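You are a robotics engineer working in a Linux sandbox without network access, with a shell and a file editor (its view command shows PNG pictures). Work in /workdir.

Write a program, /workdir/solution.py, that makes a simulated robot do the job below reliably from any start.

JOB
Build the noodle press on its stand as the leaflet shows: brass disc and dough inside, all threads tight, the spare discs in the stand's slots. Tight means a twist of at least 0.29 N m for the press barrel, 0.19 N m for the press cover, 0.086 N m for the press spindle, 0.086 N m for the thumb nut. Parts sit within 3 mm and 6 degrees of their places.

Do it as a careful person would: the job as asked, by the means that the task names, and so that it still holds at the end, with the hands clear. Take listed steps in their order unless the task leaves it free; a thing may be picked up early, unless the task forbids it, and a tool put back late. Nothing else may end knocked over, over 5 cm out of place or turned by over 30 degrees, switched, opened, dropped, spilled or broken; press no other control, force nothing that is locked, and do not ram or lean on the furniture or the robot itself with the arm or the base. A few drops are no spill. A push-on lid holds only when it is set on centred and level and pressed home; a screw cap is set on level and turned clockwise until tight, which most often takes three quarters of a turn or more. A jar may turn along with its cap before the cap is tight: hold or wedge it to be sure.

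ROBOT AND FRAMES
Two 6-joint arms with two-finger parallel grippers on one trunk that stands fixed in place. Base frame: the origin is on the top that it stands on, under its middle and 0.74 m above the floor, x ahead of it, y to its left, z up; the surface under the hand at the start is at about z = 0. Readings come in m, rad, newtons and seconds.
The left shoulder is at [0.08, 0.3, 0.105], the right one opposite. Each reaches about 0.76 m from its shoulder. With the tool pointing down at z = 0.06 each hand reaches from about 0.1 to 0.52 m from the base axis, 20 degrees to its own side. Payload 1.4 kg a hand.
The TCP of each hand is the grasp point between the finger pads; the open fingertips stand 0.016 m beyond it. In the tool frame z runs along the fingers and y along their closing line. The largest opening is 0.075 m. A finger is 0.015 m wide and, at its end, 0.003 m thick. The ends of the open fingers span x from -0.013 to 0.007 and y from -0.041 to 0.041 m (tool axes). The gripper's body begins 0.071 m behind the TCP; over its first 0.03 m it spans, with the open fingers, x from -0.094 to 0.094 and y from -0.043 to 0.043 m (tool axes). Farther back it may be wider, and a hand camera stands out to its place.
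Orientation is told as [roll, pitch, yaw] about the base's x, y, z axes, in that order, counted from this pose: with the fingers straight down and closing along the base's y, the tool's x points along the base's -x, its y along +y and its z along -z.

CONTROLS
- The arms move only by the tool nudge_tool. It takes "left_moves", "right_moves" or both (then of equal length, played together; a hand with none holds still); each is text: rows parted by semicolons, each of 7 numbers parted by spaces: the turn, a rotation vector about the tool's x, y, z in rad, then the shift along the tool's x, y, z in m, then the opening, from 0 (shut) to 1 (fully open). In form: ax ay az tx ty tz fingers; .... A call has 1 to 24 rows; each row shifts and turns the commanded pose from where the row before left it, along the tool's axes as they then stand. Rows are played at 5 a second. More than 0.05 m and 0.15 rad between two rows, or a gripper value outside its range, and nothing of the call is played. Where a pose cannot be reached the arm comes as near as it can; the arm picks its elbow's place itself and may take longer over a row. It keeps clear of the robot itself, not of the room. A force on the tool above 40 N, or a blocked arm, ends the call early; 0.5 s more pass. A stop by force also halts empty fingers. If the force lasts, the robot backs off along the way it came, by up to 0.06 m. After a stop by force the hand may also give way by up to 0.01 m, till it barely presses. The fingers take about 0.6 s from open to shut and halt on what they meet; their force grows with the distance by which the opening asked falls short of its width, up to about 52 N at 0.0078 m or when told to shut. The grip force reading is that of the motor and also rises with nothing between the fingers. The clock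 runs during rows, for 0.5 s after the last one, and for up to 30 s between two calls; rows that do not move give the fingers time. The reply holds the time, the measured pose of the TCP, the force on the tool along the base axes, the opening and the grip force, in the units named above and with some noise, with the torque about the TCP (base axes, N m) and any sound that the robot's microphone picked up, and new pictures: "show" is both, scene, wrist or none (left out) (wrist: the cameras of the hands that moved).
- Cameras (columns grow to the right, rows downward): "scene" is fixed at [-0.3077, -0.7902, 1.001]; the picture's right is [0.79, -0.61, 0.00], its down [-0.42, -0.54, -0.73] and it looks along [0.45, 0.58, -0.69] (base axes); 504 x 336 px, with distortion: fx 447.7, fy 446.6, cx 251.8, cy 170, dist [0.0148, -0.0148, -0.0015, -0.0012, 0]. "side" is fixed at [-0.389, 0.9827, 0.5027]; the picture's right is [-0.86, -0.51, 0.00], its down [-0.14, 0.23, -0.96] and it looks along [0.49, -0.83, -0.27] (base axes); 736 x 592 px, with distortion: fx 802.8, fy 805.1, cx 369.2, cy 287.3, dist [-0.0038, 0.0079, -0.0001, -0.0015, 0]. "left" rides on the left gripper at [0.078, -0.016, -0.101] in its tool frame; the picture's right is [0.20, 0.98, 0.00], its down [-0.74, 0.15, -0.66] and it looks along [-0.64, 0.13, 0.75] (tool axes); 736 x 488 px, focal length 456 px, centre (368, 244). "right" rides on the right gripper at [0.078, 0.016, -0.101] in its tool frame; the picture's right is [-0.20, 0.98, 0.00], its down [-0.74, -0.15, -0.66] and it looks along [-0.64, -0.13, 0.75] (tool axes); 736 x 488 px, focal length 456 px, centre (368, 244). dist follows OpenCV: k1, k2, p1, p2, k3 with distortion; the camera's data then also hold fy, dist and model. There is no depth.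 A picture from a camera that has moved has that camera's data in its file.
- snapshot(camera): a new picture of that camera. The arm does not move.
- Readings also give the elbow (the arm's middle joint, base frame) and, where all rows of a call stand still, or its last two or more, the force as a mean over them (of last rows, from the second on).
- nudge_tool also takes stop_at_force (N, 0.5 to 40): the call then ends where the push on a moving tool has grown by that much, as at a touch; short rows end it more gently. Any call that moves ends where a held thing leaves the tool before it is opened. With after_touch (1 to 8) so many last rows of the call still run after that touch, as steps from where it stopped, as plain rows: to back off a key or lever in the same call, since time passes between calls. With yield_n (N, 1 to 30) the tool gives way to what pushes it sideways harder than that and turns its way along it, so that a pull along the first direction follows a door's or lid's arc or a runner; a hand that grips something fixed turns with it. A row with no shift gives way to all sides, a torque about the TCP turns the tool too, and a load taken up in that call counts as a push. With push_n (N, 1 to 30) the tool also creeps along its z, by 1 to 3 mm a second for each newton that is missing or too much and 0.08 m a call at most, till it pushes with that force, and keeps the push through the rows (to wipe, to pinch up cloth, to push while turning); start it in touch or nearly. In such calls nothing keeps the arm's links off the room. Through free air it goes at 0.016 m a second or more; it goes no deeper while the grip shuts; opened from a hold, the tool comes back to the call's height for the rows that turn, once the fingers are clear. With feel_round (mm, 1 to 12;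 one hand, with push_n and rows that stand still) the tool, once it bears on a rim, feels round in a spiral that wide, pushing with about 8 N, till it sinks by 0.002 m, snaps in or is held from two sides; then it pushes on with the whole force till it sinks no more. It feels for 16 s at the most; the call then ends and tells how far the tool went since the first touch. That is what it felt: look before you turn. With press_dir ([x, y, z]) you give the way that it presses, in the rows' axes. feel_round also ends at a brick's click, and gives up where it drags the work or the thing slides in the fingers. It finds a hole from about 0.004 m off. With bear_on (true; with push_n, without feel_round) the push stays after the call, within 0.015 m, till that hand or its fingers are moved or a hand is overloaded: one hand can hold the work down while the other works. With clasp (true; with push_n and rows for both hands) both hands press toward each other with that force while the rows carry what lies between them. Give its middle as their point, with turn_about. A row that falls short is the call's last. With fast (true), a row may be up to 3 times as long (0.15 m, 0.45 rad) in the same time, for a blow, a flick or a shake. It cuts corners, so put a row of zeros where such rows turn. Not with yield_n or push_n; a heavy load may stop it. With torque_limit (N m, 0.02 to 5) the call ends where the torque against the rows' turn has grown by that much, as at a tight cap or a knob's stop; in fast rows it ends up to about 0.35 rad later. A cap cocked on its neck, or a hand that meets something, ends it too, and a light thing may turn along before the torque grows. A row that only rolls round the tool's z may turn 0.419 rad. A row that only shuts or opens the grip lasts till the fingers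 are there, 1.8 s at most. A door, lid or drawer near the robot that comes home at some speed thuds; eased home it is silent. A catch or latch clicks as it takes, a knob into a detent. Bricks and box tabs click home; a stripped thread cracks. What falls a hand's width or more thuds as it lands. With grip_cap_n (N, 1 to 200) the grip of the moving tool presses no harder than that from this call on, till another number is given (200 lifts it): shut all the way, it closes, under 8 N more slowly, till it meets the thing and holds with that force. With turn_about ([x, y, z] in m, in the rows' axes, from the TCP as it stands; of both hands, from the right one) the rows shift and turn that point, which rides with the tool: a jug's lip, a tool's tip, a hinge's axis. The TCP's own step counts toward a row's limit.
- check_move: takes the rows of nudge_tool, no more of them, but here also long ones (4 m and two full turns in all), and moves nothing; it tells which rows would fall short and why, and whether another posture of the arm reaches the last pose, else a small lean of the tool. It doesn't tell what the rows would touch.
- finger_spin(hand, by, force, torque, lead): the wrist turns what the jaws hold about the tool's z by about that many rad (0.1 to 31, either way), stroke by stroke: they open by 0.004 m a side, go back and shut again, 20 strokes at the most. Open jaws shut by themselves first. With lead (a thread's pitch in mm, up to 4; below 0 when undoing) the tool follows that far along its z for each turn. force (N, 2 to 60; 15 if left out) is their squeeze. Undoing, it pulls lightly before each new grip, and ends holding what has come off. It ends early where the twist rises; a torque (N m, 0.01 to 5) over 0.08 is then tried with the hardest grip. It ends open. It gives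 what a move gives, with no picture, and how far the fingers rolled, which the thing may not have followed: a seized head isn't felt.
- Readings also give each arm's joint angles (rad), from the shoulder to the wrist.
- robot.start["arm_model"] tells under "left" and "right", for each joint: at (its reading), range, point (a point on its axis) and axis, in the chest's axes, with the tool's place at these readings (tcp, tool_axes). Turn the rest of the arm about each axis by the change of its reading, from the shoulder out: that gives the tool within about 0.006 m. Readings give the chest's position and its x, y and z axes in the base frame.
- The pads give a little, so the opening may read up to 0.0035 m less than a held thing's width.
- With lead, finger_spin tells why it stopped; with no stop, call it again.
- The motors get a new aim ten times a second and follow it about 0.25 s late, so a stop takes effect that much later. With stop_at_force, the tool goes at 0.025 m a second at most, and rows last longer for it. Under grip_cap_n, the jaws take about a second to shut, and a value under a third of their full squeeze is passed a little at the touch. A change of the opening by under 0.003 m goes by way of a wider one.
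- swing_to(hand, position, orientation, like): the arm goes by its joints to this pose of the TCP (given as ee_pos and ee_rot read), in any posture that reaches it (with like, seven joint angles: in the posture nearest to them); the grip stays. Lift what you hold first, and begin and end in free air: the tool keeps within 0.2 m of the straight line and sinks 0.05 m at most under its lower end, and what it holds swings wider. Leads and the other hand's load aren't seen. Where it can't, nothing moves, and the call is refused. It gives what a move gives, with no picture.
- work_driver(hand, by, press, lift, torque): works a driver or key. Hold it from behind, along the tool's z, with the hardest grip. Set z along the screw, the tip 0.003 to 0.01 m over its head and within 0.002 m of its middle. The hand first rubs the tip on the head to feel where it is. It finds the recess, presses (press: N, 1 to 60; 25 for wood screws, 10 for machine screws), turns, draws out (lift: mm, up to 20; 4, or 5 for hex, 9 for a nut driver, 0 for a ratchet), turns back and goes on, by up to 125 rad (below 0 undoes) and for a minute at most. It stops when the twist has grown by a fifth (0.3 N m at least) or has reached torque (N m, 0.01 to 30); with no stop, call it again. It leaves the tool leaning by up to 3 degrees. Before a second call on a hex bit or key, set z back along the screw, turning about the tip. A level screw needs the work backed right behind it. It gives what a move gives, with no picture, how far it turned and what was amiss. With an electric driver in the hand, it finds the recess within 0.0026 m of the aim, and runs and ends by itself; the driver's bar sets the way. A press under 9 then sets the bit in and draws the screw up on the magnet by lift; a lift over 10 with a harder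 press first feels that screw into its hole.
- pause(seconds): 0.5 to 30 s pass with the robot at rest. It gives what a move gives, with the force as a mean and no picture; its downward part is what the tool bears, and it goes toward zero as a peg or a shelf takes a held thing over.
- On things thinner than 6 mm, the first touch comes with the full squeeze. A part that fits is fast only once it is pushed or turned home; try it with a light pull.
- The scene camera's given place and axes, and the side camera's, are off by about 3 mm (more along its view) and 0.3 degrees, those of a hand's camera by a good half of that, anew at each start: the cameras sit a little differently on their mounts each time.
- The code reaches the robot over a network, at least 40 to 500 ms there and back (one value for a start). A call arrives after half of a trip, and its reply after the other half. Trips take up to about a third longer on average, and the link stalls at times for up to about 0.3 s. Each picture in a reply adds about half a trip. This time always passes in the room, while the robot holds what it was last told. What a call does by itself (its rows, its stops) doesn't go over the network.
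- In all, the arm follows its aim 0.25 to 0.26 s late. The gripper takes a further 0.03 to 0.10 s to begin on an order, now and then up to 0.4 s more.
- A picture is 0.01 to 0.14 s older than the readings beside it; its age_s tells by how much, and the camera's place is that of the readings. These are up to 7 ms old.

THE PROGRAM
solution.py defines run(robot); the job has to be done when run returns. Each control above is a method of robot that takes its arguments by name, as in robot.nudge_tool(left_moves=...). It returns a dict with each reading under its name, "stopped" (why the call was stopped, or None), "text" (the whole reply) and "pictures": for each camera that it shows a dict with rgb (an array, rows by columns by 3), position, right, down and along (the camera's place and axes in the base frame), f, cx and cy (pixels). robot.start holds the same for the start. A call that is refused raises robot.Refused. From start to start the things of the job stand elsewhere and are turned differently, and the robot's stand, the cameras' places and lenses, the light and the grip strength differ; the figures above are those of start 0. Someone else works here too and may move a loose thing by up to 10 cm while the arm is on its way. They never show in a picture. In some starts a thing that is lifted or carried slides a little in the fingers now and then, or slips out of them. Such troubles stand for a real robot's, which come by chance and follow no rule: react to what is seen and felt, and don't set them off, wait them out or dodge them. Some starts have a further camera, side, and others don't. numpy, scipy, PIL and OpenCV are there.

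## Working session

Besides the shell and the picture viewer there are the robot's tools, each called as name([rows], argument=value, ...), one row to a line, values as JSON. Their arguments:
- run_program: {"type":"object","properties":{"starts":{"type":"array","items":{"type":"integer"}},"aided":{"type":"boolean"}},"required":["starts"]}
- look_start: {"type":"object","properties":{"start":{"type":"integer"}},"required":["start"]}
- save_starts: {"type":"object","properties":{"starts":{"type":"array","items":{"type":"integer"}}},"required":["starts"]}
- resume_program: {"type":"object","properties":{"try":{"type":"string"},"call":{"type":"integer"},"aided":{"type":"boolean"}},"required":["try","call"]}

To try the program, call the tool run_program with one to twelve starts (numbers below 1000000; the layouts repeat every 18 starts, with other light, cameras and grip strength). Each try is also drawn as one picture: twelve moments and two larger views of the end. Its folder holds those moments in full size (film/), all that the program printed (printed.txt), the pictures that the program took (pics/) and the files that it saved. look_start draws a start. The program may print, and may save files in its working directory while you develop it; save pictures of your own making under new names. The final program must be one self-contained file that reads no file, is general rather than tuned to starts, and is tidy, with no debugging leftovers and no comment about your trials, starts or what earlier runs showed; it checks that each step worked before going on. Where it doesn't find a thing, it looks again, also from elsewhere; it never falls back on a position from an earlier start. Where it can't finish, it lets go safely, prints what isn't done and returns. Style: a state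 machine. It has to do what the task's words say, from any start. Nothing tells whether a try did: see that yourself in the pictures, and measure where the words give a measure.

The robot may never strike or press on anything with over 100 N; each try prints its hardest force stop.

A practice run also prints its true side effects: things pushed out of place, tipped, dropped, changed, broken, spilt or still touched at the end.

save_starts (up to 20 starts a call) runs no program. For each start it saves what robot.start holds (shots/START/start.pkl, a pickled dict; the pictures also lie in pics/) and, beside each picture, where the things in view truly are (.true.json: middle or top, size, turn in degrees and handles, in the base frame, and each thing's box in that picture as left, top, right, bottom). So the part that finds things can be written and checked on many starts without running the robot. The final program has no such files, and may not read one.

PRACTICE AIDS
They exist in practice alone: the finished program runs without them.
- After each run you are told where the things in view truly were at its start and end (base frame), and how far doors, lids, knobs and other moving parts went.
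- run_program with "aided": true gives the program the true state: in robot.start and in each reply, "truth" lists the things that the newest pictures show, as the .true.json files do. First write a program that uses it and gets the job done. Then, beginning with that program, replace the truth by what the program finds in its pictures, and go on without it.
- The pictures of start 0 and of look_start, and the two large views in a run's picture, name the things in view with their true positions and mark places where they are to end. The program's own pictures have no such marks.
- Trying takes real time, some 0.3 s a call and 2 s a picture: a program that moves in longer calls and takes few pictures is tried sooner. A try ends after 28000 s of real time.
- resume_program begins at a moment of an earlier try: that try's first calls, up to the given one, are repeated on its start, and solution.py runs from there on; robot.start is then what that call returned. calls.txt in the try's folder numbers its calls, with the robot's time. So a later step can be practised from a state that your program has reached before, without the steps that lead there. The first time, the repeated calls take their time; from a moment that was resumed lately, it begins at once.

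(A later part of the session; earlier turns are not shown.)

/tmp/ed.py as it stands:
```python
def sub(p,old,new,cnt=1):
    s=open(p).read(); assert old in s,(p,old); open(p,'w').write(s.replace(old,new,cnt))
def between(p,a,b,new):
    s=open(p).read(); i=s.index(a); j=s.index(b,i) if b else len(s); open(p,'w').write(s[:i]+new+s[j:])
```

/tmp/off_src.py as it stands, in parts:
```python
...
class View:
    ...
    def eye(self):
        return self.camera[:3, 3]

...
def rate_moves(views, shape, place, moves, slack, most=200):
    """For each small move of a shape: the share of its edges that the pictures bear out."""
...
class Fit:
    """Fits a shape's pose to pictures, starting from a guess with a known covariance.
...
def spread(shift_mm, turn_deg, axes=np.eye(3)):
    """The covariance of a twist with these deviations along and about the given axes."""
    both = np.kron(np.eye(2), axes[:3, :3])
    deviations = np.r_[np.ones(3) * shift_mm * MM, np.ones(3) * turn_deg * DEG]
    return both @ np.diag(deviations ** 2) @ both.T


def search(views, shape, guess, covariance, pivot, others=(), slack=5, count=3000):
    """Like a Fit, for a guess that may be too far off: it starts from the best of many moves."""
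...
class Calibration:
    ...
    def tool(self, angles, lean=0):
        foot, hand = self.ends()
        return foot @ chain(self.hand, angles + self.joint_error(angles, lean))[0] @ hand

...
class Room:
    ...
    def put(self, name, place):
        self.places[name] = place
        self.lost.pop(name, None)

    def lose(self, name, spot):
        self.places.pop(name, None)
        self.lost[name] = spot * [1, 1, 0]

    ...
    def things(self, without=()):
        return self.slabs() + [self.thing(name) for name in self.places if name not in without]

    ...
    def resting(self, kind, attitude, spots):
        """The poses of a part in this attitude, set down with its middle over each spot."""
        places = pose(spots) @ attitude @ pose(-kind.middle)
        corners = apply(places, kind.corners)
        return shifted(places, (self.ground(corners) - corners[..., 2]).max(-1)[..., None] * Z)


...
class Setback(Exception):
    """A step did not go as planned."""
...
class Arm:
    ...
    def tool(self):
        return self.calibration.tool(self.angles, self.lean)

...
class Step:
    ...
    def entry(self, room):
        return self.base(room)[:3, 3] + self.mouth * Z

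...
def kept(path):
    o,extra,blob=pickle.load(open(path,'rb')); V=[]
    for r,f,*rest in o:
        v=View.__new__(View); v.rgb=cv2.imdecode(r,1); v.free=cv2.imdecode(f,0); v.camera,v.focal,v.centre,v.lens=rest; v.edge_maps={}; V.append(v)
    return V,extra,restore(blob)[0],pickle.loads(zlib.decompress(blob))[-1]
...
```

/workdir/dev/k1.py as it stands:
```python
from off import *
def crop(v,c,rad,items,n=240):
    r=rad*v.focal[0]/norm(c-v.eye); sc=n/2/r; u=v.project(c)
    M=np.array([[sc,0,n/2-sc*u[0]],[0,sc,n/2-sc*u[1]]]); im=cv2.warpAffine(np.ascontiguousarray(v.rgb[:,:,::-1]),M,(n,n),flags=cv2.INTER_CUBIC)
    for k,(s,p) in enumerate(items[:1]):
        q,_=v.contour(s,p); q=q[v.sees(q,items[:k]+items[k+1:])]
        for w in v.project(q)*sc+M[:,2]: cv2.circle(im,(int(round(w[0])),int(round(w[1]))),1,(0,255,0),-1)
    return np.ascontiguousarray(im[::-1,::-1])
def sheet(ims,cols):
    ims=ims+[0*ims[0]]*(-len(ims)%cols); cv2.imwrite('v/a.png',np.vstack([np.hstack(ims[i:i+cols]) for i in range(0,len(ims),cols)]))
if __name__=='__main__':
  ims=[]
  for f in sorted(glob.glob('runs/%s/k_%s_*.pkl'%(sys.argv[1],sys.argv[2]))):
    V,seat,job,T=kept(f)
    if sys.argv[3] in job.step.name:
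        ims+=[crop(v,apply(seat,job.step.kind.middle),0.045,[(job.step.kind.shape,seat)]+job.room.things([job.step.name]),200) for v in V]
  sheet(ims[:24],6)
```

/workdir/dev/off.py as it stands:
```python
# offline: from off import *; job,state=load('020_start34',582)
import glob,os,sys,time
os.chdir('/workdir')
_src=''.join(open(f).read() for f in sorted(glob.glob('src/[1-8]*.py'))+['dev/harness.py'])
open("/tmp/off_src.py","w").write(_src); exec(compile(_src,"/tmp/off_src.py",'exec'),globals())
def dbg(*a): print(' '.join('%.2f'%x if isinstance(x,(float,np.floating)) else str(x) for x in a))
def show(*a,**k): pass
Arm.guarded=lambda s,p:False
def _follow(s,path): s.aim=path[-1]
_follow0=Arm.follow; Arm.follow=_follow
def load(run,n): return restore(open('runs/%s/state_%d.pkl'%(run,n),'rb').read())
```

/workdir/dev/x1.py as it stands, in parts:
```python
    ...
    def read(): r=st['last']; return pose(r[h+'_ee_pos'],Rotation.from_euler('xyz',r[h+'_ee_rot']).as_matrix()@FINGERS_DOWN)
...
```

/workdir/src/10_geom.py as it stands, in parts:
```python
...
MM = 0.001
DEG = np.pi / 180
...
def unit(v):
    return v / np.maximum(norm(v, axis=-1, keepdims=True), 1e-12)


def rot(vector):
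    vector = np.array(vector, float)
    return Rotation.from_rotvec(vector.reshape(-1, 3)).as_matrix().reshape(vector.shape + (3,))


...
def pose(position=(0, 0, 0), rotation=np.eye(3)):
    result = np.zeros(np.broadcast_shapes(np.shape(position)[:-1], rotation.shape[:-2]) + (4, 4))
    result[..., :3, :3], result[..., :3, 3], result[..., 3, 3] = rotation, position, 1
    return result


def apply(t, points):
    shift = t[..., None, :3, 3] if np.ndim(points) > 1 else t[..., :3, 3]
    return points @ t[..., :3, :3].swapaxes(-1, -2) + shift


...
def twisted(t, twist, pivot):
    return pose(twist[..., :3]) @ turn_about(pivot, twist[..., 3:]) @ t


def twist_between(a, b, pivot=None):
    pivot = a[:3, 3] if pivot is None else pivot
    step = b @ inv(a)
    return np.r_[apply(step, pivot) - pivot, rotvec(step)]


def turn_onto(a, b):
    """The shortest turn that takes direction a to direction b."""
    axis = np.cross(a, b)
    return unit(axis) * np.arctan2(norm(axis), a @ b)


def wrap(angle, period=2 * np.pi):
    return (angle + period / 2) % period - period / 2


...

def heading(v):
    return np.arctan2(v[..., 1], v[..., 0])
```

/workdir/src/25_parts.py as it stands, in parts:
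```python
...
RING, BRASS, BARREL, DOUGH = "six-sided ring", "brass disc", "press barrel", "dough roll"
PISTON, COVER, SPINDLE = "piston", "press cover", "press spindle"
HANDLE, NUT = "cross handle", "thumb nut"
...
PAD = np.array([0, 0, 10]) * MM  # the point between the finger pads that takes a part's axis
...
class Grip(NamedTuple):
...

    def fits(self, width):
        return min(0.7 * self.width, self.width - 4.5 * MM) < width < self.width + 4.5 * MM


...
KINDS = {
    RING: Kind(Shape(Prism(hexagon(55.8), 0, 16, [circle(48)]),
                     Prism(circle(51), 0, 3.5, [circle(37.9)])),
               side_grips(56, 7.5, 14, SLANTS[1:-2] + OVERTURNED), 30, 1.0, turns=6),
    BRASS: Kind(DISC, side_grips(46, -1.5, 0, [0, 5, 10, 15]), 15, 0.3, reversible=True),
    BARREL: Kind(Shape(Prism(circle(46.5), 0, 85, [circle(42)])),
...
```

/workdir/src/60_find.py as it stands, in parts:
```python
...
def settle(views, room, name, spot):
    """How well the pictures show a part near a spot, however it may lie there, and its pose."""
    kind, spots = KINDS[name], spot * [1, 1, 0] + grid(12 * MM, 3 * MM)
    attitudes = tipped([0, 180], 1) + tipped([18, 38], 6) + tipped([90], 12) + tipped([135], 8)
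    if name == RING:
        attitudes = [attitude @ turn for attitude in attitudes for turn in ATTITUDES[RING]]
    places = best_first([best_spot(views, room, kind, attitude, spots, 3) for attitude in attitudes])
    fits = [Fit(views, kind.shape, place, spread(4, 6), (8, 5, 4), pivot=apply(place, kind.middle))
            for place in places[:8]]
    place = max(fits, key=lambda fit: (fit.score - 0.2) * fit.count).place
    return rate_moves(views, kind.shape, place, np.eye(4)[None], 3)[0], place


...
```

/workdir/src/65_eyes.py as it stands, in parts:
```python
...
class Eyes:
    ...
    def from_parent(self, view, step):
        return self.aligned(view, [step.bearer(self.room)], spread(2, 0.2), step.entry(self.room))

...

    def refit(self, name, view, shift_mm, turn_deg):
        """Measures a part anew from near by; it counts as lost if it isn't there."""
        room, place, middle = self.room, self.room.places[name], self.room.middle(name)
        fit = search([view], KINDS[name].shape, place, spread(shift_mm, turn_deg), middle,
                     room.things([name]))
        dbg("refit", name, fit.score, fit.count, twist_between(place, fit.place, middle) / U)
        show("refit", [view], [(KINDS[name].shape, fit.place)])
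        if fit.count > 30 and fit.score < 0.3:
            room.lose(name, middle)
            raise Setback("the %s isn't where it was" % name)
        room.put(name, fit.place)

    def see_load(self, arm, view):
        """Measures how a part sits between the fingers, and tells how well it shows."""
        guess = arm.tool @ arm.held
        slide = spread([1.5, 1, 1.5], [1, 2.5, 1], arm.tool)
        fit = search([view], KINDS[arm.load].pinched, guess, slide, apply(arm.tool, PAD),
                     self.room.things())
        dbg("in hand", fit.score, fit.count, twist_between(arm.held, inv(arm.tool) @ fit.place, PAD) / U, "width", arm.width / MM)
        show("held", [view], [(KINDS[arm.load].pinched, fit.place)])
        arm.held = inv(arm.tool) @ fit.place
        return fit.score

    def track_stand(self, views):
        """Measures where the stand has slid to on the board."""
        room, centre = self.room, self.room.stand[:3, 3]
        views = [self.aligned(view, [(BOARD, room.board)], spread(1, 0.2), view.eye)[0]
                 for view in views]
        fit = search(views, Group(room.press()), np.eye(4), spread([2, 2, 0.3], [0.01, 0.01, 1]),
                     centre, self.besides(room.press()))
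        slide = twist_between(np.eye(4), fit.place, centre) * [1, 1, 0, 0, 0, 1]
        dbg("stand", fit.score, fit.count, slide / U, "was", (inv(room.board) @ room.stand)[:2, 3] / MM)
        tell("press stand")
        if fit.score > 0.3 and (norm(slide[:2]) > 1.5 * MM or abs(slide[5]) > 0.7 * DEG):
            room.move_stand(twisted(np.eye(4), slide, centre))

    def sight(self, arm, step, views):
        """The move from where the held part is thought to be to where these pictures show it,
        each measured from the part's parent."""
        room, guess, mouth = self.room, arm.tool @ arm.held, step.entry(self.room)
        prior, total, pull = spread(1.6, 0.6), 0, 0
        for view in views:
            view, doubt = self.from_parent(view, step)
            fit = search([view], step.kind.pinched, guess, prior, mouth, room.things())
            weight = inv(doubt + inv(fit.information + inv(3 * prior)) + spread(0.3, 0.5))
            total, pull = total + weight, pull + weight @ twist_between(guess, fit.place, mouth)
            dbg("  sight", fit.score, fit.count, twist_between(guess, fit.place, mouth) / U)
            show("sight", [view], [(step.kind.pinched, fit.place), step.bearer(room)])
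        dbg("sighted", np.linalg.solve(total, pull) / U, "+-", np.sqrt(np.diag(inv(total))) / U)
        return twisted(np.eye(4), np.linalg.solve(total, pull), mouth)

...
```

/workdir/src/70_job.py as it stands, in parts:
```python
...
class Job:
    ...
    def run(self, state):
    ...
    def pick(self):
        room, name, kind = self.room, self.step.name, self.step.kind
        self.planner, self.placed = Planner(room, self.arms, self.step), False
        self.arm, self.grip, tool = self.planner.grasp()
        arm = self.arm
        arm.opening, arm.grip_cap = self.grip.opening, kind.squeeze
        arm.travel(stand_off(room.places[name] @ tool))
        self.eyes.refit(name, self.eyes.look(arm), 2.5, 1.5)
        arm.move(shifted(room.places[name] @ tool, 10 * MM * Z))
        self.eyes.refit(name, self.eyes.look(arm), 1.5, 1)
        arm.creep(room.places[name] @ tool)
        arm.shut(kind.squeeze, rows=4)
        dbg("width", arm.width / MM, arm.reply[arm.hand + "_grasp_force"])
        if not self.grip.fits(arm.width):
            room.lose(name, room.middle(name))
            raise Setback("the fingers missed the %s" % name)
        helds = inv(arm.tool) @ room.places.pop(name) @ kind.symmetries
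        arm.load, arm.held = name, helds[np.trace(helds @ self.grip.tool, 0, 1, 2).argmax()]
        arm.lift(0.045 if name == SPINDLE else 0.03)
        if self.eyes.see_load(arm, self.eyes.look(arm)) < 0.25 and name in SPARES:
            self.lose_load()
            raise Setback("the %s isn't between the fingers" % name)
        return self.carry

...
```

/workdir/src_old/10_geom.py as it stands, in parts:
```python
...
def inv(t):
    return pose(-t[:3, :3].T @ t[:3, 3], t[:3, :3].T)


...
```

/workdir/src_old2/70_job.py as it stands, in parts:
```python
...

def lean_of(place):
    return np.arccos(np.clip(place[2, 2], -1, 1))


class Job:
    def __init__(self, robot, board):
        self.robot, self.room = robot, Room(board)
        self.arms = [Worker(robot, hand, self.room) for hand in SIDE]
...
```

```bash
cd /workdir/dev; export OMP_NUM_THREADS=1 OPENBLAS_NUM_THREADS=1; python3 - <<'E'
from ed import *
p='../src/65_eyes.py'
between(p,'    def refit(','    def track_stand','''    def refit(self, name, view, shift_mm, turn_deg):
        """Measures a part anew from near by; it counts as lost if it isn't there."""
        room, place, middle = self.room, self.room.places[name], self.room.middle(name)
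        firm = 0.2 if norm(lean_of(place)) < 2 * DEG else 1
        doubt = spread(shift_mm * np.array([1, 1, firm]), turn_deg * np.array([firm, firm, 1]))
        fit = search([view], KINDS[name].shape, place, doubt, middle, room.things([name]))
        dbg("refit", name, fit.score, fit.count, twist_between(place, fit.place, middle) / U)
        show("refit", [view], [(KINDS[name].shape, fit.place)])
        if fit.count > 30 and fit.score < 0.3:
            room.lose(name, middle)
            raise Setback("the %s isn't where it was" % name)
        room.put(name, fit.place)

    def see_load(self, arm, view):
        """Sees whether a part has slid between the fingers, and tells how well it shows."""
        shape, guess, pad = KINDS[arm.load].pinched, arm.tool @ arm.held, apply(arm.tool, PAD)
        still = Fit([view], shape, guess, spread(0.7, 0.25), (5, 3, 2), self.room.things(), pad)
        slid = search([view], shape, guess, spread([2, 0.2, 2], [0.2, 3, 0.2], arm.tool), pad,
                      self.room.things())
        fit = slid if slid.merit > still.merit + 0.08 else still
        dbg("in hand", fit.score, fit.count, twist_between(arm.held, inv(arm.tool) @ fit.place, PAD) / U, "gain", slid.merit - still.merit, "width", arm.width / MM)
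        show("held", [view], [(shape, fit.place)])
        arm.held = inv(arm.tool) @ fit.place
        return fit.score

''')
between(p,'        prior, total, pull = spread(1.6, 0.6), 0, 0','            total, pull = total + weight','''        prior = spread(1.6, 0.3)
        total, pull = inv(4 * prior), 0
        for view in views:
            view, doubt = self.from_parent(view, step)
            fit = search([view], step.kind.pinched, guess, prior, mouth, room.things())
            depth = np.r_[0.02 * (mouth - view.eye), 0, 0, 0]
            weight = inv(doubt + inv(fit.information + inv(3 * prior)) + spread(0.3, 0.7)
                         + np.outer(depth, depth))
''')
sub('../src/10_geom.py','''def heading(v):''','''def lean_of(place):
    """The turn that has taken an axis from the upright or the level, whichever is nearer."""
    axis = place[:3, 2]
    return turn_onto(unit(axis * (Z if abs(axis[2]) > 0.7 else X + Y)), axis)


def heading(v):''')
sub('../src/60_find.py','''    return rate_moves(views, kind.shape, place, np.eye(4)[None], 3)[0], place
''','''    rate = rate_moves(views, kind.shape, place, np.eye(4)[None], 3)[0]
    if norm(lean_of(place)) < (4 if name in (BARREL, HANDLE, SPINDLE) else 8) * DEG:
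        attitude = pose(rotation=rot(-lean_of(place)) @ place[:3, :3])
        place = room.resting(kind, attitude, apply(place, kind.middle[None]) * [1, 1, 0])[0]
    return rate, place
''')
sub('../src/25_parts.py','''    def fits(self, width):''','''    def centred(self, held):
        """A part's pose in the tool frame once the fingers have brought it square between them."""
        point = apply(held @ self.tool, PAD)
        return twisted(held, np.r_[-point[1] * Y, turn_onto((held @ self.tool)[:3, 1], Y)], point)

    def fits(self, width):''')
sub('../src/70_job.py','''        arm.load, arm.held = name, helds[np.trace(helds @ self.grip.tool, 0, 1, 2).argmax()]
''','''        arm.load = name
        arm.held = self.grip.centred(helds[np.trace(helds @ self.grip.tool, 0, 1, 2).argmax()])
''')
E
cat > k4.py <<'E'
from k1 import *
import off,re
def ev(f):
    V,held,job,T=kept(f); run=f.split('/')[1]; n=int(f.split('_')[-1][:-4]); st=job.step; arm=job.arm
    L=open('runs/%s/log.txt'%run).read().split('\n'); i=max(k for k,l in enumerate(L) if '== pick' in l and int(l[:4])<=n)
    H=[l for l in L[i:] if 'in hand' in l and int(l[:4])<=n]
    if len(H)>3: return
    old=[l for l in L[i:] if 'sighted' in l][0]; num=lambda l:np.array(re.search(r'\[(.*?)\]',l).group(1).split(),float)*U
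    par=st.parent or 'press stand'
    pc=job.room.middle(par) if st.parent else apply(job.room.stand,np.array([0,-.045,0]))
    off_=(np.array(T[par]['centre'])-pc)*[1,1,0]
    def err(P): return (apply(P,st.kind.middle)+off_-T[st.name]['centre'])/MM,norm(lean_of(P))/DEG
    e0=err(twisted(np.eye(4),num(old),st.entry(job.room))@held)
    for l in H[::-1]: arm.held=inv(twisted(np.eye(4),num(l),PAD))@arm.held
    arm.held=job.grip.centred(arm.held); G=[]
    off.dbg=lambda *a:G.append(a)
    for _ in range(2): job.eyes.see_load(arm,V[-1])
    e1=err(job.eyes.sight(arm,st,V)@arm.tool@arm.held)
    print(st.name[-7:].replace(' ','_'),run[-2:],'old %5.1f %5.1f %5.1f t %.1f'%(*e0[0],e0[1]),'new %5.1f %5.1f %5.1f t %.1f'%(*e1[0],e1[1]),'true',abs(wrap(T[st.name]['tilt'],90)),'gain %.2f %.2f'%(G[0][5],G[1][5]),flush=True)
for f in sorted(glob.glob('runs/%s/k_aim_*.pkl'%sys.argv[2]))[int(sys.argv[1])::2]: ev(f)
E
(python3 k4.py 0 '023_*' > /tmp/a0.txt & python3 k4.py 1 '023_*' > /tmp/a1.txt; wait); sort /tmp/a0.txt /tmp/a1.txt > /tmp/a.txt; cat /tmp/a.txt | awk '{k=$1; n[k]++; a[k]+=$4^2+$5^2; b[k]+=$10^2+$11^2; c[k]+=($8-$16)^2; d[k]+=($14-$16)^2; if($18>g[k])g[k]=$18} END{for(k in n) printf "%s n%d xy old %.1f new %.1f tilt old %.1f new %.1f maxgain %.2f\n",k,n[k],sqrt(a[k]/n[k]),sqrt(b[k]/n[k]),sqrt(c[k]/n[k]),sqrt(d[k]/n[k]),g[k]}'; grep "nut\|handle\|roll" /tmp/a.txt
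```

```text
ed_ring n8 xy old 0.5 new 0.5 tilt old 0.4 new 0.4 maxgain 0.44
spindle n6 xy old 1.1 new 0.9 tilt old 0.6 new 0.6 maxgain 0.02
el_disc n4 xy old 1.5 new 1.9 tilt old 0.3 new 0.5 maxgain 0.04
er_disc n4 xy old 0.6 new 0.6 tilt old 0.2 new 0.6 maxgain 0.00
gh_roll n8 xy old 1.9 new 3.6 tilt old 1.4 new 1.5 maxgain 0.11
piston n8 xy old 16.0 new 16.0 tilt old 0.7 new 0.9 maxgain 0.16
umb_nut n5 xy old 4.1 new 1.3 tilt old 5.4 new 1.0 maxgain 0.15
ss_disc n8 xy old 0.6 new 0.6 tilt old 0.5 new 0.3 maxgain 0.02
_barrel n8 xy old 0.8 new 0.7 tilt old 0.3 new 0.2 maxgain 0.40
s_cover n7 xy old 15.8 new 15.8 tilt old 0.4 new 0.6 maxgain 0.24
_handle n5 xy old 1.9 new 1.0 tilt old 3.5 new 2.6 maxgain 0.16
ck_disc n4 xy old 0.9 new 0.9 tilt old 0.6 new 0.4 maxgain 0.03
_handle 18 old  -0.4  -0.4   1.1 t 1.3 new  -0.1  -0.6   1.1 t 1.1 true 1.0 gain 0.09 0.00
_handle 19 old  -1.2  -0.5   0.9 t 1.5 new   0.9  -0.1   0.4 t 0.4 true 2.0 gain 0.04 0.04
_handle 21 old   0.6   0.8   1.1 t 1.2 new   0.7   0.4   1.1 t 1.5 true 2.0 gain 0.16 0.00
_handle 31 old   2.1   3.1   0.2 t 0.8 new   1.0   1.3   0.6 t 1.2 true 2.0 gain 0.01 0.00
_handle 47 old   0.2  -0.5   1.1 t 2.4 new   0.3  -0.7   1.2 t 4.5 true 10.0 gain 0.01 0.01
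gh_roll 18 old   1.1   0.2   0.3 t 0.4 new   0.6   0.3  -0.8 t 1.0 true 2.0 gain 0.02 0.03
gh_roll 19 old   1.8   0.4  -0.3 t 1.3 new  -0.0  -0.4   0.8 t 1.3 true 0.0 gain 0.01 0.01
gh_roll 21 old   1.3  -0.7  -0.3 t 1.3 new  -0.2  -0.2   0.6 t 1.6 true 1.0 gain -0.00 0.00
gh_roll 28 old   1.3  -0.1  -0.3 t 0.3 new  -0.1   0.2   0.6 t 0.3 true 2.0 gain 0.01 0.01
gh_roll 31 old   1.6   0.4   0.1 t 5.3 new   0.7   0.2   0.7 t 3.3 true 4.0 gain -0.02 0.04
gh_roll 34 old   1.7  -0.7  -0.2 t 1.4 new   0.2  -0.2   0.7 t 1.8 true 0.0 gain -0.01 -0.00
gh_roll 35 old  -3.1  -0.1   0.4 t 3.7 new   7.7  -6.3   9.6 t 4.6 true 2.0 gain 0.11 0.01
gh_roll 47 old   2.1  -0.4  -1.1 t 1.4 new   1.2  -0.2  -0.5 t 1.1 true 0.0 gain 0.00 0.00
umb_nut 18 old  -0.4  -0.8   0.9 t 2.2 new  -1.4  -1.1   1.0 t 3.8 true 3.0 gain 0.15 0.00
umb_nut 19 old  -0.2   0.7   0.1 t 0.5 new  -0.4   0.8   0.3 t 1.2 true 3.0 gain 0.08 0.06
umb_nut 21 old  -7.3  -5.1   5.3 t 2.7 new  -1.3  -0.5   0.8 t 13.9 true 14.0 gain 0.06 0.03
umb_nut 31 old   0.2  -0.3   0.8 t 1.7 new   0.1  -0.3   0.8 t 1.9 true 3.0 gain 0.05 0.04
umb_nut 47 old   0.1  -1.3   0.2 t 1.3 new   0.2  -1.4   0.6 t 3.8 true 4.0 gain 0.11 0.00
```

```bash
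cd /workdir; sed -n 84,200p runs/023_start28/log.txt | grep -v "cal \|aligned\|way \|stand\|refit\|sight " | cut -c1-130 | sed 's/  */ /g' | head -64; grep -h "seated\|holes" runs/023_*/log.txt | awk '{$1="";$2="";print}' | tr '\n' ';' | sed 's/seated//g' | cut -c1-3000
```

```text
 209 244 in hand 0.53 220 [-0.2 0.02 0.3 0.33 -0.05 0.26] width 55.60
 209 244 sighted [-1.79 0.69 -1.99 -0.33 0.11 0.45] +- [0.3 0.27 0.27 0.48 0.46 0.47]
 209 244 == insert six-sided ring real 339
 211 249 creep 0.25 [-0.14 0.65 -1.54 0.11 -0.03 0.08] [-2.89 -4.4 -0.4 -0.48 -1.28 0.65]
 212 250 creep 0.50 [-0.44 0.08 -0.48 0.03 0.11 -0.01] [-3.51 -4.68 -2.74 3.14 -1.71 0.52]
 213 251 creep 0.75 [-0.03 -0.83 -0.34 0.14 0.01 -0.05] [-3.66 -4.79 -3.21 3.21 -2.66 0.6 ]
 214 252 creep 1.00 [-0.04 -1.17 1.29 0. 0.23 -0.12] [-2.57 -2.97 -5.99 5.42 -3.39 -0.24]
 214 252 TRUTH ed ring [ 381 -126 47 66] yaw 91 tilt 2
 220 259 lowered -7.59 [ 0.04 -0.77 -1.26 -0.02 0.15 -0.07]
 220 259 TRUTH ed ring [ 380 -126 38 56] yaw 91 tilt 2
 223 264 == check six-sided ring real 358
 225 264 locate six-sided ring 0.53 458 [ 0.44 -0.64 0.04] [0.03 0.6 ] yaw 0.75 [0.53] [458]
 225 264 TRUTH ed ring [ 380 -126 38 54] yaw 91 tilt 0
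 225 264 seated [ 0.45 -0.55 0.04 -0.6 0.03 0.65]
 225 264 == choose_step six-sided ring real 360
 225 264 == find brass disc real 360
 225 264 == pick brass disc real 360
 225 264 grasp right grip 2 pitch 10.00 total 1.17 take 0.42 min 0.42 0.72 relays 0
 236 302 creep 0.20 [ 0.24 -1.1 0.39 -0.16 -0.03 0.28] [ 0.09 -0.2 2.8 -2.32 0.8 -3.12]
 237 303 creep 0.40 [-0.08 -0.33 -0.42 -0.07 -0.06 0.03] [ 0.64 0.42 2.63 -3.7 1.36 -6.29]
 238 304 creep 0.60 [-0.08 -0.51 -0.32 0.03 -0.07 -0.08] [ 0.49 0.79 1.23 -2.89 2.13 -6.58]
 239 305 creep 0.80 [-0.68 -0.1 0.71 0.01 -0.05 -0.06] [ 0.7 2.22 -1.66 -0.89 2.54 -6.19]
 240 306 creep 1.00 [-0.03 0.13 0.81 0.08 -0.09 -0.21] [ 0.1 3.85 -2.79 -1.15 3. -5.12]
 241 309 width 45.20 12.10
 242 311 !! MOVED brass disc [0.349, 0.016, 0.021] [0.349, 0.015, 0.05] -90.00 0
 243 311 in hand 0.79 85 [-0.01 1.14 0.09 0.32 -0.02 -0.05] width 45.20
 243 311 == carry brass disc real 405
 245 315 == aim brass disc real 408
 246 315 in hand 0.62 85 [ 0.23 0.03 -0.31 -0.15 -0.12 0.03] width 45.20
 254 327 in hand 0.65 85 [ 0.31 0.08 -0.51 0.06 0.29 -0.02] width 45.20
 254 327 sighted [-0.21 1.12 -0.43 -0.1 -0.11 0.01] +- [0.29 0.26 0.25 0.39 0.38 0.66]
 254 327 == insert brass disc real 426
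 256 332 creep 0.25 [ 1.47 0.49 0.15 -0.11 -0.24 -0.03] [-2.84 -2.21 -0.77 -1.73 1.75 -0.23]
 257 333 creep 0.50 [ 0.24 -0.31 0.75 -0.19 -0.09 -0.04] [-3.35 -3.73 1.55 -1.24 3.75 0.21]
 258 334 creep 0.75 [ 0.02 -0.14 -0.61 0.09 -0. 0.02] [-3.72 -3.75 3.11 -2.99 5.7 0.57]
 259 335 creep 1.00 [ 0.41 -0.73 1.6 0.12 -0.07 -0.2 ] [-3.22 -3.45 1.49 -1.38 4.93 -0.01]
 259 335 TRUTH ss disc [ 381 -126 59 61] yaw -105 tilt 0 ed ring [ 380 -126 38 54] yaw 91 tilt 0
 261 338 creep 0.25 [-0.21 0.2 -2.51 -0.13 -0.12 0.07] [ 0.6 -2.38 4.14 -4.95 0.95 0.65]
 262 339 creep 0.50 [ 0.19 0.19 -0.97 -0.06 -0.08 0.21] [-0.55 -2.48 -0.74 0.32 2.51 0.94]
 263 340 creep 0.75 [ 0.63 -0.55 1.16 -0. -0.09 0.11] [-1.12 -2.86 -2.14 2.39 3.06 -0.45]
 264 341 creep 1.00 [-0.59 0.63 1.42 -0.03 -0.09 0.21] [-0.27 -2.46 -0.34 0.73 3.17 -2.3 ]
 264 341 TRUTH ss disc [ 381 -126 59 61] yaw -105 tilt 0 ed ring [ 380 -126 38 54] yaw 91 tilt 0
 266 344 creep 0.25 [ 1.53 1.25 0.12 0.08 -0.28 0. ] [-0.19 -2.28 0.02 -0.87 0.21 0.53]
 267 345 creep 0.50 [-0.9 0.34 -0.77 -0.13 0.19 0.07] [-0.94 -3.6 2.01 0.86 0.92 1.16]
 268 346 creep 0.75 [-1.21 -0.24 -0.62 -0.12 0.2 0.07] [-2.05 -4.58 1.75 -0.03 1.11 1.65]
 269 347 creep 1.00 [-1.19 -0.27 1.27 -0.22 0.14 0.05] [-2.66 -4.49 0.39 -0.9 1.18 1.65]
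 269 347 TRUTH ss disc [ 380 -127 59 61] yaw -104 tilt 0 ed ring [ 380 -126 38 54] yaw 91 tilt 0
 271 350 creep 0.25 [ 1.43 0.54 0.83 0.32 -0.07 0.17] [ 0.29 -1.31 0.61 -0.84 -1.42 -1.39]
 272 352 creep 0.50 [-0.7 -0.11 -1.74 -0.24 0.07 -0.04] [ 1.61 -2.13 3.34 -0.88 -3.99 -3.8 ]
 273 353 creep 0.75 [-0.51 0.64 -0.54 -0.17 -0.16 0.11] [ 0.52 -2.84 0.8 0.69 -2.27 -2.66]
 274 354 creep 1.00 [-0.69 0.23 1.35 -0.15 -0.02 -0.07] [-1.63 -2.32 -0.93 2.27 -0.13 -1.85]
 274 354 TRUTH ss disc [ 381 -125 59 61] yaw -106 tilt 0 ed ring [ 380 -126 38 54] yaw 91 tilt 0
 276 357 creep 0.25 [ 0.29 0.47 -0.32 -0.1 -0.12 0.1 ] [ 0.98 -0.66 -0.3 0.83 0.64 -0.42]
 277 358 creep 0.50 [-0.25 -0.14 0.17 0.02 0.02 -0.05] [-0.04 -1.19 -0.22 1.67 1.91 -0.45]
 278 359 creep 0.75 [-0.32 0.11 -0.01 0.03 0. 0.07] [ 0.08 -0.62 -0.63 1.4 1.76 -0.08]
 279 360 creep 1.00 [ 0.53 -0.8 1.39 -0.03 0.16 -0.1 ] [-0.16 -0.06 -1.39 1.65 1.44 -0.37]
 279 360 TRUTH ss disc [ 380 -126 59 61] yaw -104 tilt 0 ed ring [ 380 -126 38 54] yaw 91 tilt 0
 281 363 creep 0.25 [ 1.04 0.52 0.54 0.01 -0.12 -0.11] [-2.31 -0.63 0.61 -0.15 1.71 -0.05]
 282 364 creep 0.50 [-0.56 -0.41 -1.22 -0.12 0.12 -0.02] [-2.42 -1.72 3.16 -0.66 2.31 0.89]
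 283 365 creep 0.75 [-0.16 -0.09 0.6 -0.07 0.02 -0.03] [-2.51 -2.13 1.27 0.07 2.77 1.06]
 284 366 creep 1.00 [ 0.52 0.13 1.17 -0.08 0.04 -0.04] [-2.73 -2.08 2.42 -1.72 3.28 1.43]
 284 366 TRUTH ss disc [ 383 -127 59 61] yaw -107 tilt 0 ed ring [ 380 -126 38 54] yaw 91 tilt 0
 286 369 creep 0.25 [-0.2 0.14 -0.44 -0.3 0.09 0.04] [-1.42 -2.12 -1.95 0.48 3.43 2.14]
 287 370 creep 0.50 [ 0.77 0.16 0.53 -0.26 -0.21 0.01] [-2.69 -3.92 -0.42 -1.32 5.48 2.77]
   [-0.47 0.11 -0.25 -0.2 -0.2 0.27];  holes 37;   [-0.2 -0.58 -0.52 -0.22 0.33 1.24];   [ 1.71 1.22 -1.6 0.43 -0.52 0.48];   [ 0.58 -0.7 -1.47 0.23 0.1 1.39];   [-0.18 0.13 0.24 -1.32 -0.32 -0.25];   [ 0.17 -0.26 0.13 -1.18 2.21 -0.29];   [-1.05 0.19 0.22 -0.21 0.05 -0.23];   [ 0.61 -0.51 0.66 -0.09 -0.04 -0.4 ];   [ 0.58 -0.35 -0.03 -0.27 0.08 -1.22];   [ 0.77 -0.24 -0.29 -0.17 -0.01 0.12];  holes 37;   [ 0.18 0.5 -1.49 -0.26 -0.79 -0.08];   [ 0.59 -0.47 0.03 0.55 -0.31 0.08];   [ 0.16 1.66 -0.77 0.61 0.13 -3.08];   [ 0.89 0.65 0.1 1.96 -0.17 -0.01];   [ 1.25 0.01 -0.09 0.73 3.77 -0.02];   [ 0.63 -0.77 -0.15 -0.13 0.13 0.17];   [ 0.67 -0.46 0.14 -0.05 0.16 -0.45];   [-2.54 -0.09 0.46 -0.06 -0.06 0.06];   [-0.24 0.65 -0.28 -0.34 -0.36 -0.11];  holes 37;   [-0.36 0.05 -0.28 -0.64 -0.46 -0.41];   [-0.05 -0.28 -0.03 -0.05 -0.5 0.27];   [ 0.1 -1.19 -0.91 1.9 0.34 0.58];   [ 0.71 -0.38 0.08 1.03 -3.18 -0.25];   [ 0.45 -0.55 0.04 -0.6 0.03 0.65];  holes 37;   [ 0.13 -0.42 0.47 -0.02 0.27 0.29];   [ 0.86 0.16 -0.22 -0.21 0.19 0.06];  holes 37;   [ 0.09 0.21 -0.55 0.11 0. 0.76];   [-0.54 0.92 -0.22 0.95 0.47 -0.22];   [ 0.21 0.33 -0.1 0.58 0.07 -0.58];   [-0. 1.14 0.23 1.27 -0.21 -1.39];   [ 0.61 0.51 -0.6 0.2 0.5 0.18];   [ 0.28 -0.87 0.01 -0.6 0.96 -0.45];   [ 0.66 -1.53 -0.36 2.34 0.22 -0.48];   [-1.54 -0.21 -0.72 -0.39 0.01 2.17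];   [-0.11 0.17 -0.13 0.51 -0.08 1. ];   [-0.79 -0.25 -0.3 -0.13 -0.03 0.24];   [ 0.42 0.1 -0.15 0.24 -0.2 -0.01];  holes 37;   [ 0.11 -0.61 0.24 0.63 -0.35 -1.11];   [-0.37 0.88 -0.2 -0.01 -0.45 0.27];  holes 37;   [ 0.37 -0.22 -0.71 0.29 -0.37 -0.14];   [-2.17 -1.93 -0.57 0.21 0.2 -0.98];   [ 0.7 -0.75 -1.38 -1.63 -0.83 -0.39];   [ 0.54 -0.29 -0.31 -0.19 -0.15 -0. ];  holes 36;   [-0.17 -0.02 -0.22 -0.1 -0.3 0.55];   [-0.16 0.01 0.45 0.7 -0.09 -0.01];   [-1.18 -0.45 -1.51 0.01 0.25 0.03];   [ 0.85 -0.44 0.19 0.91 -0.06 -0.01];   [-0.66 -0.14 -0.44 0.55 1.87 0.03];   [-1.28 0.27 0.34 -0.11 0.01 -0.01];   [-1.24 0.7 0.01 0.15 0.03 -0.07];   [-1.77 1.46 1.25 1.86 -0.1 -0.06];
```

```bash
cd /workdir; for s in 19 28 47 31 34 18 35 21; do echo -n "$s: "; awk '/== /{st=$4} st=="check"&&/locate/{for(i=4;i<8;i++) if($i~/^[01]\./){printf "%s %s/%s  ",substr($(i-1),1,3),$i,$(i+1);break}}' runs/023_start$s/log.txt; echo; done; sed -n 74,84p runs/023_start28/log.txt | cut -c1-100; sed -n '590,640p;1000,1062p' runs/023_start31/log.txt | grep -v "cal \|aligned\|way \|refit\|sight " | cut -c1-170 | sed 's/  */ /g'
```

```text
19: rin 0.64/465  bar 0.42/459  rol 0.40/10  rol 0.19/60  pis 0.57/111  pis 0.34/238  cov 0.42/580  spi 0.47/545  han 0.42/385  nut 0.49/276  dis 0.62/182  dis 0.58/210  dis 0.30/202  
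28: rin 0.53/458  bar 0.41/485  rol 0.26/13  rol 0.17/64  pis 0.12/109  pis 0.13/242  
47: rin 0.63/484  bar 0.49/446  rol 0.35/10  rol 0.24/118  pis 0.60/85  pis 0.30/269  cov 0.52/591  spi 0.30/524  han 0.54/362  nut 0.27/278  dis 0.62/199  dis 0.63/206  dis 0.35/192  
31: rin 0.60/481  bar 0.47/472  rol 0.63/4  rol 0.19/80  pis 0.60/131  pis 0.34/278  cov 0.14/595  cov 0.43/594  spi 0.17/527  spi 0.40/529  han 0.55/367  nut 0.35/276  dis 0.52/179  dis 0.49/190  dis 0.52/208  
34: rin 0.49/462  bar 0.42/463  rol 0.11/10  rol 0.17/72  
18: rin 0.66/487  bar 0.46/479  rol 0.65/14  rol 0.26/60  pis 0.53/87  pis 0.26/278  cov 0.37/608  spi 0.49/527  han 0.50/377  nut 0.46/277  dis 0.60/210  dis 0.62/203  dis 0.49/199  
35: rin 0.62/473  bar 0.41/456  rol 0.68/4  rol 0.20/59  pis 0.65/74  pis 0.29/264  cov 0.42/580  spi 0.28/533  
21: rin 0.63/468  bar 0.48/454  rol 0.49/10  rol 0.20/59  pis 0.57/89  pis 0.27/285  cov 0.45/589  spi 0.24/533  han 0.49/365  
  97   160 cal right 0.43 103 [-0.09 -0.07  0.07 -0.01  0.05  0.05]
  97   160 in hand 0.41 220 [-0.43 -0.68 -0.57 -1.72  2.05 -0.87] width 55.60
  97   160 == carry six-sided ring real 226
  98   160 way 25.00 False 29
 100   170 == aim six-sided ring real 232
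 101   170 cal right 0.59 243 [ 1.1  -0.4   0.98  0.09 -0.32  0.14]
 101   170 in hand 0.50 219 [ 0.07  0.07 -0.23 -0.06 -0.56  1.17] width 55.60
 205   173 way 9.00 True 33
 208   244 cal left 0.43 679 [-1.38  0.89  0.3   0.12  0.37 -0.25]
 208   244   aligned 0.52 267 [ 0.86 -0.71 -1.11 -0.08 -0.17  0.05]
 208   244 stand 0.40 419 [-1.5   1.18  0.   -0.   -0.    0.34] was [40. 25.]
 496 831 TRUTH s cover [379 -75 116 142] yaw -5 tilt 0 s stand [ 379 -120 12 49] yaw -90 tilt 0
 500 834 stand 0.42 583 [-0.32 -1.65 0. -0. 0. -0.28] was [42.9 21.14]
 500 834 TRUTH s stand [ 379 -120 12 49] yaw -90 tilt 0
 500 834 locate press cover 0.27 591 [ 0.39 -1.69 77.88] [-1.28 -0.29] yaw -0.31 [0.27 0.25 0.25] [591, 564, 590]
 500 834 TRUTH s cover [379 -75 116 142] yaw -5 tilt 0
 501 837 == tighten press cover real 1086
 504 842 twist 2 0.15 [4.2, 0.7, 8.0] 0.56
 504 842 TRUTH s cover [380 -75 116 142] yaw -6 tilt 0 s stand [ 379 -120 12 49] yaw -90 tilt 0
 505 843 twist 4 0.23 [3.3, -0.5, 7.0] 2.39
 505 843 TRUTH s cover [380 -75 116 142] yaw -8 tilt 0 s stand [ 379 -120 12 49] yaw -90 tilt 0
 506 844 twist 6 0.30 [0.4, -0.6, 6.8] 3.62
 506 844 TRUTH s cover [380 -75 116 142] yaw -10 tilt 0 s stand [ 379 -120 12 49] yaw -90 tilt 0
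 507 846 twist 8 0.31 [3.5, 1.0, 7.3] 5.93
 507 846 TRUTH s cover [380 -75 116 142] yaw -12 tilt 0 s stand [ 379 -120 12 49] yaw -90 tilt 0
 508 847 twist 10 0.32 [1.9, -0.3, 5.8] 7.59
 508 847 TRUTH s cover [380 -75 116 142] yaw -13 tilt 0 s stand [ 379 -120 12 49] yaw -90 tilt 0
 509 848 twist 12 0.37 [2.3, 0.5, 6.8] 9.49
 509 848 TRUTH s cover [380 -75 116 142] yaw -15 tilt 0 s stand [ 379 -120 12 49] yaw -90 tilt 0
 510 849 twist 14 0.36 [2.2, -0.1, 7.1] 11.50
 510 849 TRUTH s cover [380 -75 116 142] yaw -17 tilt 0 s stand [ 379 -120 12 49] yaw -90 tilt 0
 511 850 twist 16 0.33 [3.0, 0.1, 6.8] 13.56
 511 850 TRUTH s cover [380 -75 116 142] yaw -20 tilt 0 s stand [ 379 -120 12 49] yaw -90 tilt 0
 512 851 twist 18 0.37 [1.2, -0.2, 7.1] 15.28
 512 851 TRUTH s cover [380 -75 116 142] yaw -21 tilt 0 s stand [ 379 -120 12 49] yaw -90 tilt 0
 513 852 twist 20 0.61 [2.3, -0.9, 6.4] 16.39
 513 852 TRUTH s cover [380 -75 116 142] yaw -22 tilt 0 s stand [ 379 -120 12 49] yaw -91 tilt 0
 516 857 == check press cover real 1115
 518 857 stand 0.45 584 [ 0.36 1.58 0. 0. 0. -0.17] was [42.58 19.49]
 518 857 TRUTH s stand [ 379 -120 12 49] yaw -91 tilt 0
 518 857 locate press cover 0.14 595 [-0.65 1.14 72.78] [ 0.47 -0.94] yaw -1.09 [0.14] [595]
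 518 857 TRUTH s cover [380 -75 116 142] yaw -22 tilt 0
 518 857 seated [-0.54 0.92 -0.22 0.95 0.47 -0.22]
 518 857 SETBACK the press cover doesn't sit in its place
 518 857 == recover press cover real 1119
 520 861 == take_stance press cover real 1121
 522 861 stand 0.45 583 [-0.07 0.25 0. -0. 0. -0. ] was [42.94 21.07]
 522 861 TRUTH s stand [ 379 -120 12 49] yaw -91 tilt 0
 785 1311 == tighten press spindle real 1734
 788 1316 twist 0.80 0.05 [2.5, 1.2, 3.2] -0.08
 788 1316 TRUTH spindle [381 -76 122 225] yaw -43 tilt 0 s stand [ 379 -120 12 49] yaw -92 tilt 0
 789 1317 twist 1.60 0.03 [1.6, 0.1, 3.8] 0.64
 789 1317 TRUTH spindle [381 -76 122 225] yaw -44 tilt 1 s stand [ 379 -120 12 49] yaw -92 tilt 0
 790 1318 twist 2.40 0.05 [1.7, 0.0, 3.6] 1.23
 790 1318 TRUTH spindle [381 -76 122 225] yaw -44 tilt 0 s stand [ 379 -120 12 49] yaw -92 tilt 0
 791 1319 twist 3.20 0.05 [2.4, 1.0, 2.8] 2.04
 791 1319 TRUTH spindle [380 -76 122 225] yaw -45 tilt 0 s stand [ 379 -120 12 49] yaw -92 tilt 0
 792 1320 twist 4.00 0.02 [1.7, -0.4, 2.5] 2.78
 792 1320 TRUTH spindle [381 -76 122 225] yaw -46 tilt 0 s stand [ 379 -120 12 49] yaw -92 tilt 0
 793 1322 twist 4.80 0.18 [2.5, 0.6, 4.6] 3.51
 793 1322 TRUTH spindle [381 -76 122 225] yaw -46 tilt 0 s stand [ 379 -121 12 49] yaw -92 tilt 0
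 794 1322 twist 5.60 0.12 [-0.6, -0.9, 3.0] 4.15
 794 1322 TRUTH spindle [380 -76 122 225] yaw -46 tilt 0 s stand [ 379 -121 12 49] yaw -92 tilt 0
 795 1324 twist 6.40 0.12 [2.5, 0.2, 3.2] 4.95
 795 1324 TRUTH spindle [381 -76 122 225] yaw -46 tilt 0 s stand [ 379 -121 12 49] yaw -92 tilt 0
 796 1325 twist 7.20 0.09 [3.1, 0.4, 4.5] 5.69
 796 1325 TRUTH spindle [381 -76 121 225] yaw -47 tilt 0 s stand [ 379 -121 12 49] yaw -92 tilt 0
 797 1326 twist 8.00 0.09 [2.1, 0.2, 3.3] 6.73
 797 1326 TRUTH spindle [381 -76 121 225] yaw -48 tilt 0 s stand [ 379 -121 12 49] yaw -92 tilt 0
 798 1327 twist 8.80 0.27 [2.3, 0.3, 2.6] 6.96
 798 1327 TRUTH spindle [381 -76 121 224] yaw -48 tilt 0 s stand [ 379 -121 12 49] yaw -92 tilt 0
 799 1328 twist 9.60 0.34 [3.4, -1.0, 2.7] 7.58
 799 1328 TRUTH spindle [381 -76 121 224] yaw -48 tilt 0 s stand [ 379 -121 12 49] yaw -92 tilt 0
 802 1333 == check press spindle real 1777
 804 1333 stand 0.47 852 [ 0.54 -0.62 0. 0. -0. -0.4 ] was [42.92 23.48]
 804 1333 TRUTH s stand [ 379 -121 12 49] yaw -92 tilt 0
 804 1333 locate press spindle 0.17 527 [0.2 2.28 5.74] [-0.22 -1.25] yaw -2.78 [0.17] [527]
 804 1333 TRUTH spindle [381 -76 122 225] yaw -47 tilt 0
 804 1333 seated [-0. 1.14 0.23 1.27 -0.21 -1.39]
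 804 1333 SETBACK the press spindle doesn't sit in its place
 804 1333 == recover press spindle real 1779
 806 1337 == take_stance press spindle real 1781
 808 1337 stand 0.47 854 [ 0.63 -0.62 0. 0. -0. -0.39] was [42.92 23.48]
 808 1337 TRUTH s stand [ 379 -121 12 49] yaw -92 tilt 0
 808 1337 locate press spindle 0.31 555 [0.46 1.4 9.63] [-0.56 -0.83] yaw -2.73 [0.31 0.23 0.31] [555, 538, 556]
 808 1337 TRUTH spindle [381 -76 122 225] yaw -47 tilt 0
 808 1337 stroke 2.45 left pitch 60.00 120.00
 816 1354 == screw press spindle real 1795
 820 1362 !! stopped in row 3 (left hand): the held thing left the tool; the commanded pose is now the measured one
 820 1362 SETBACK stopped in row 3 (left hand): the held thing left the tool; the commanded pose is now the measured one
 820 1362 == recover press spindle real 1801
 823 1367 == take_stance press spindle real 1808
```

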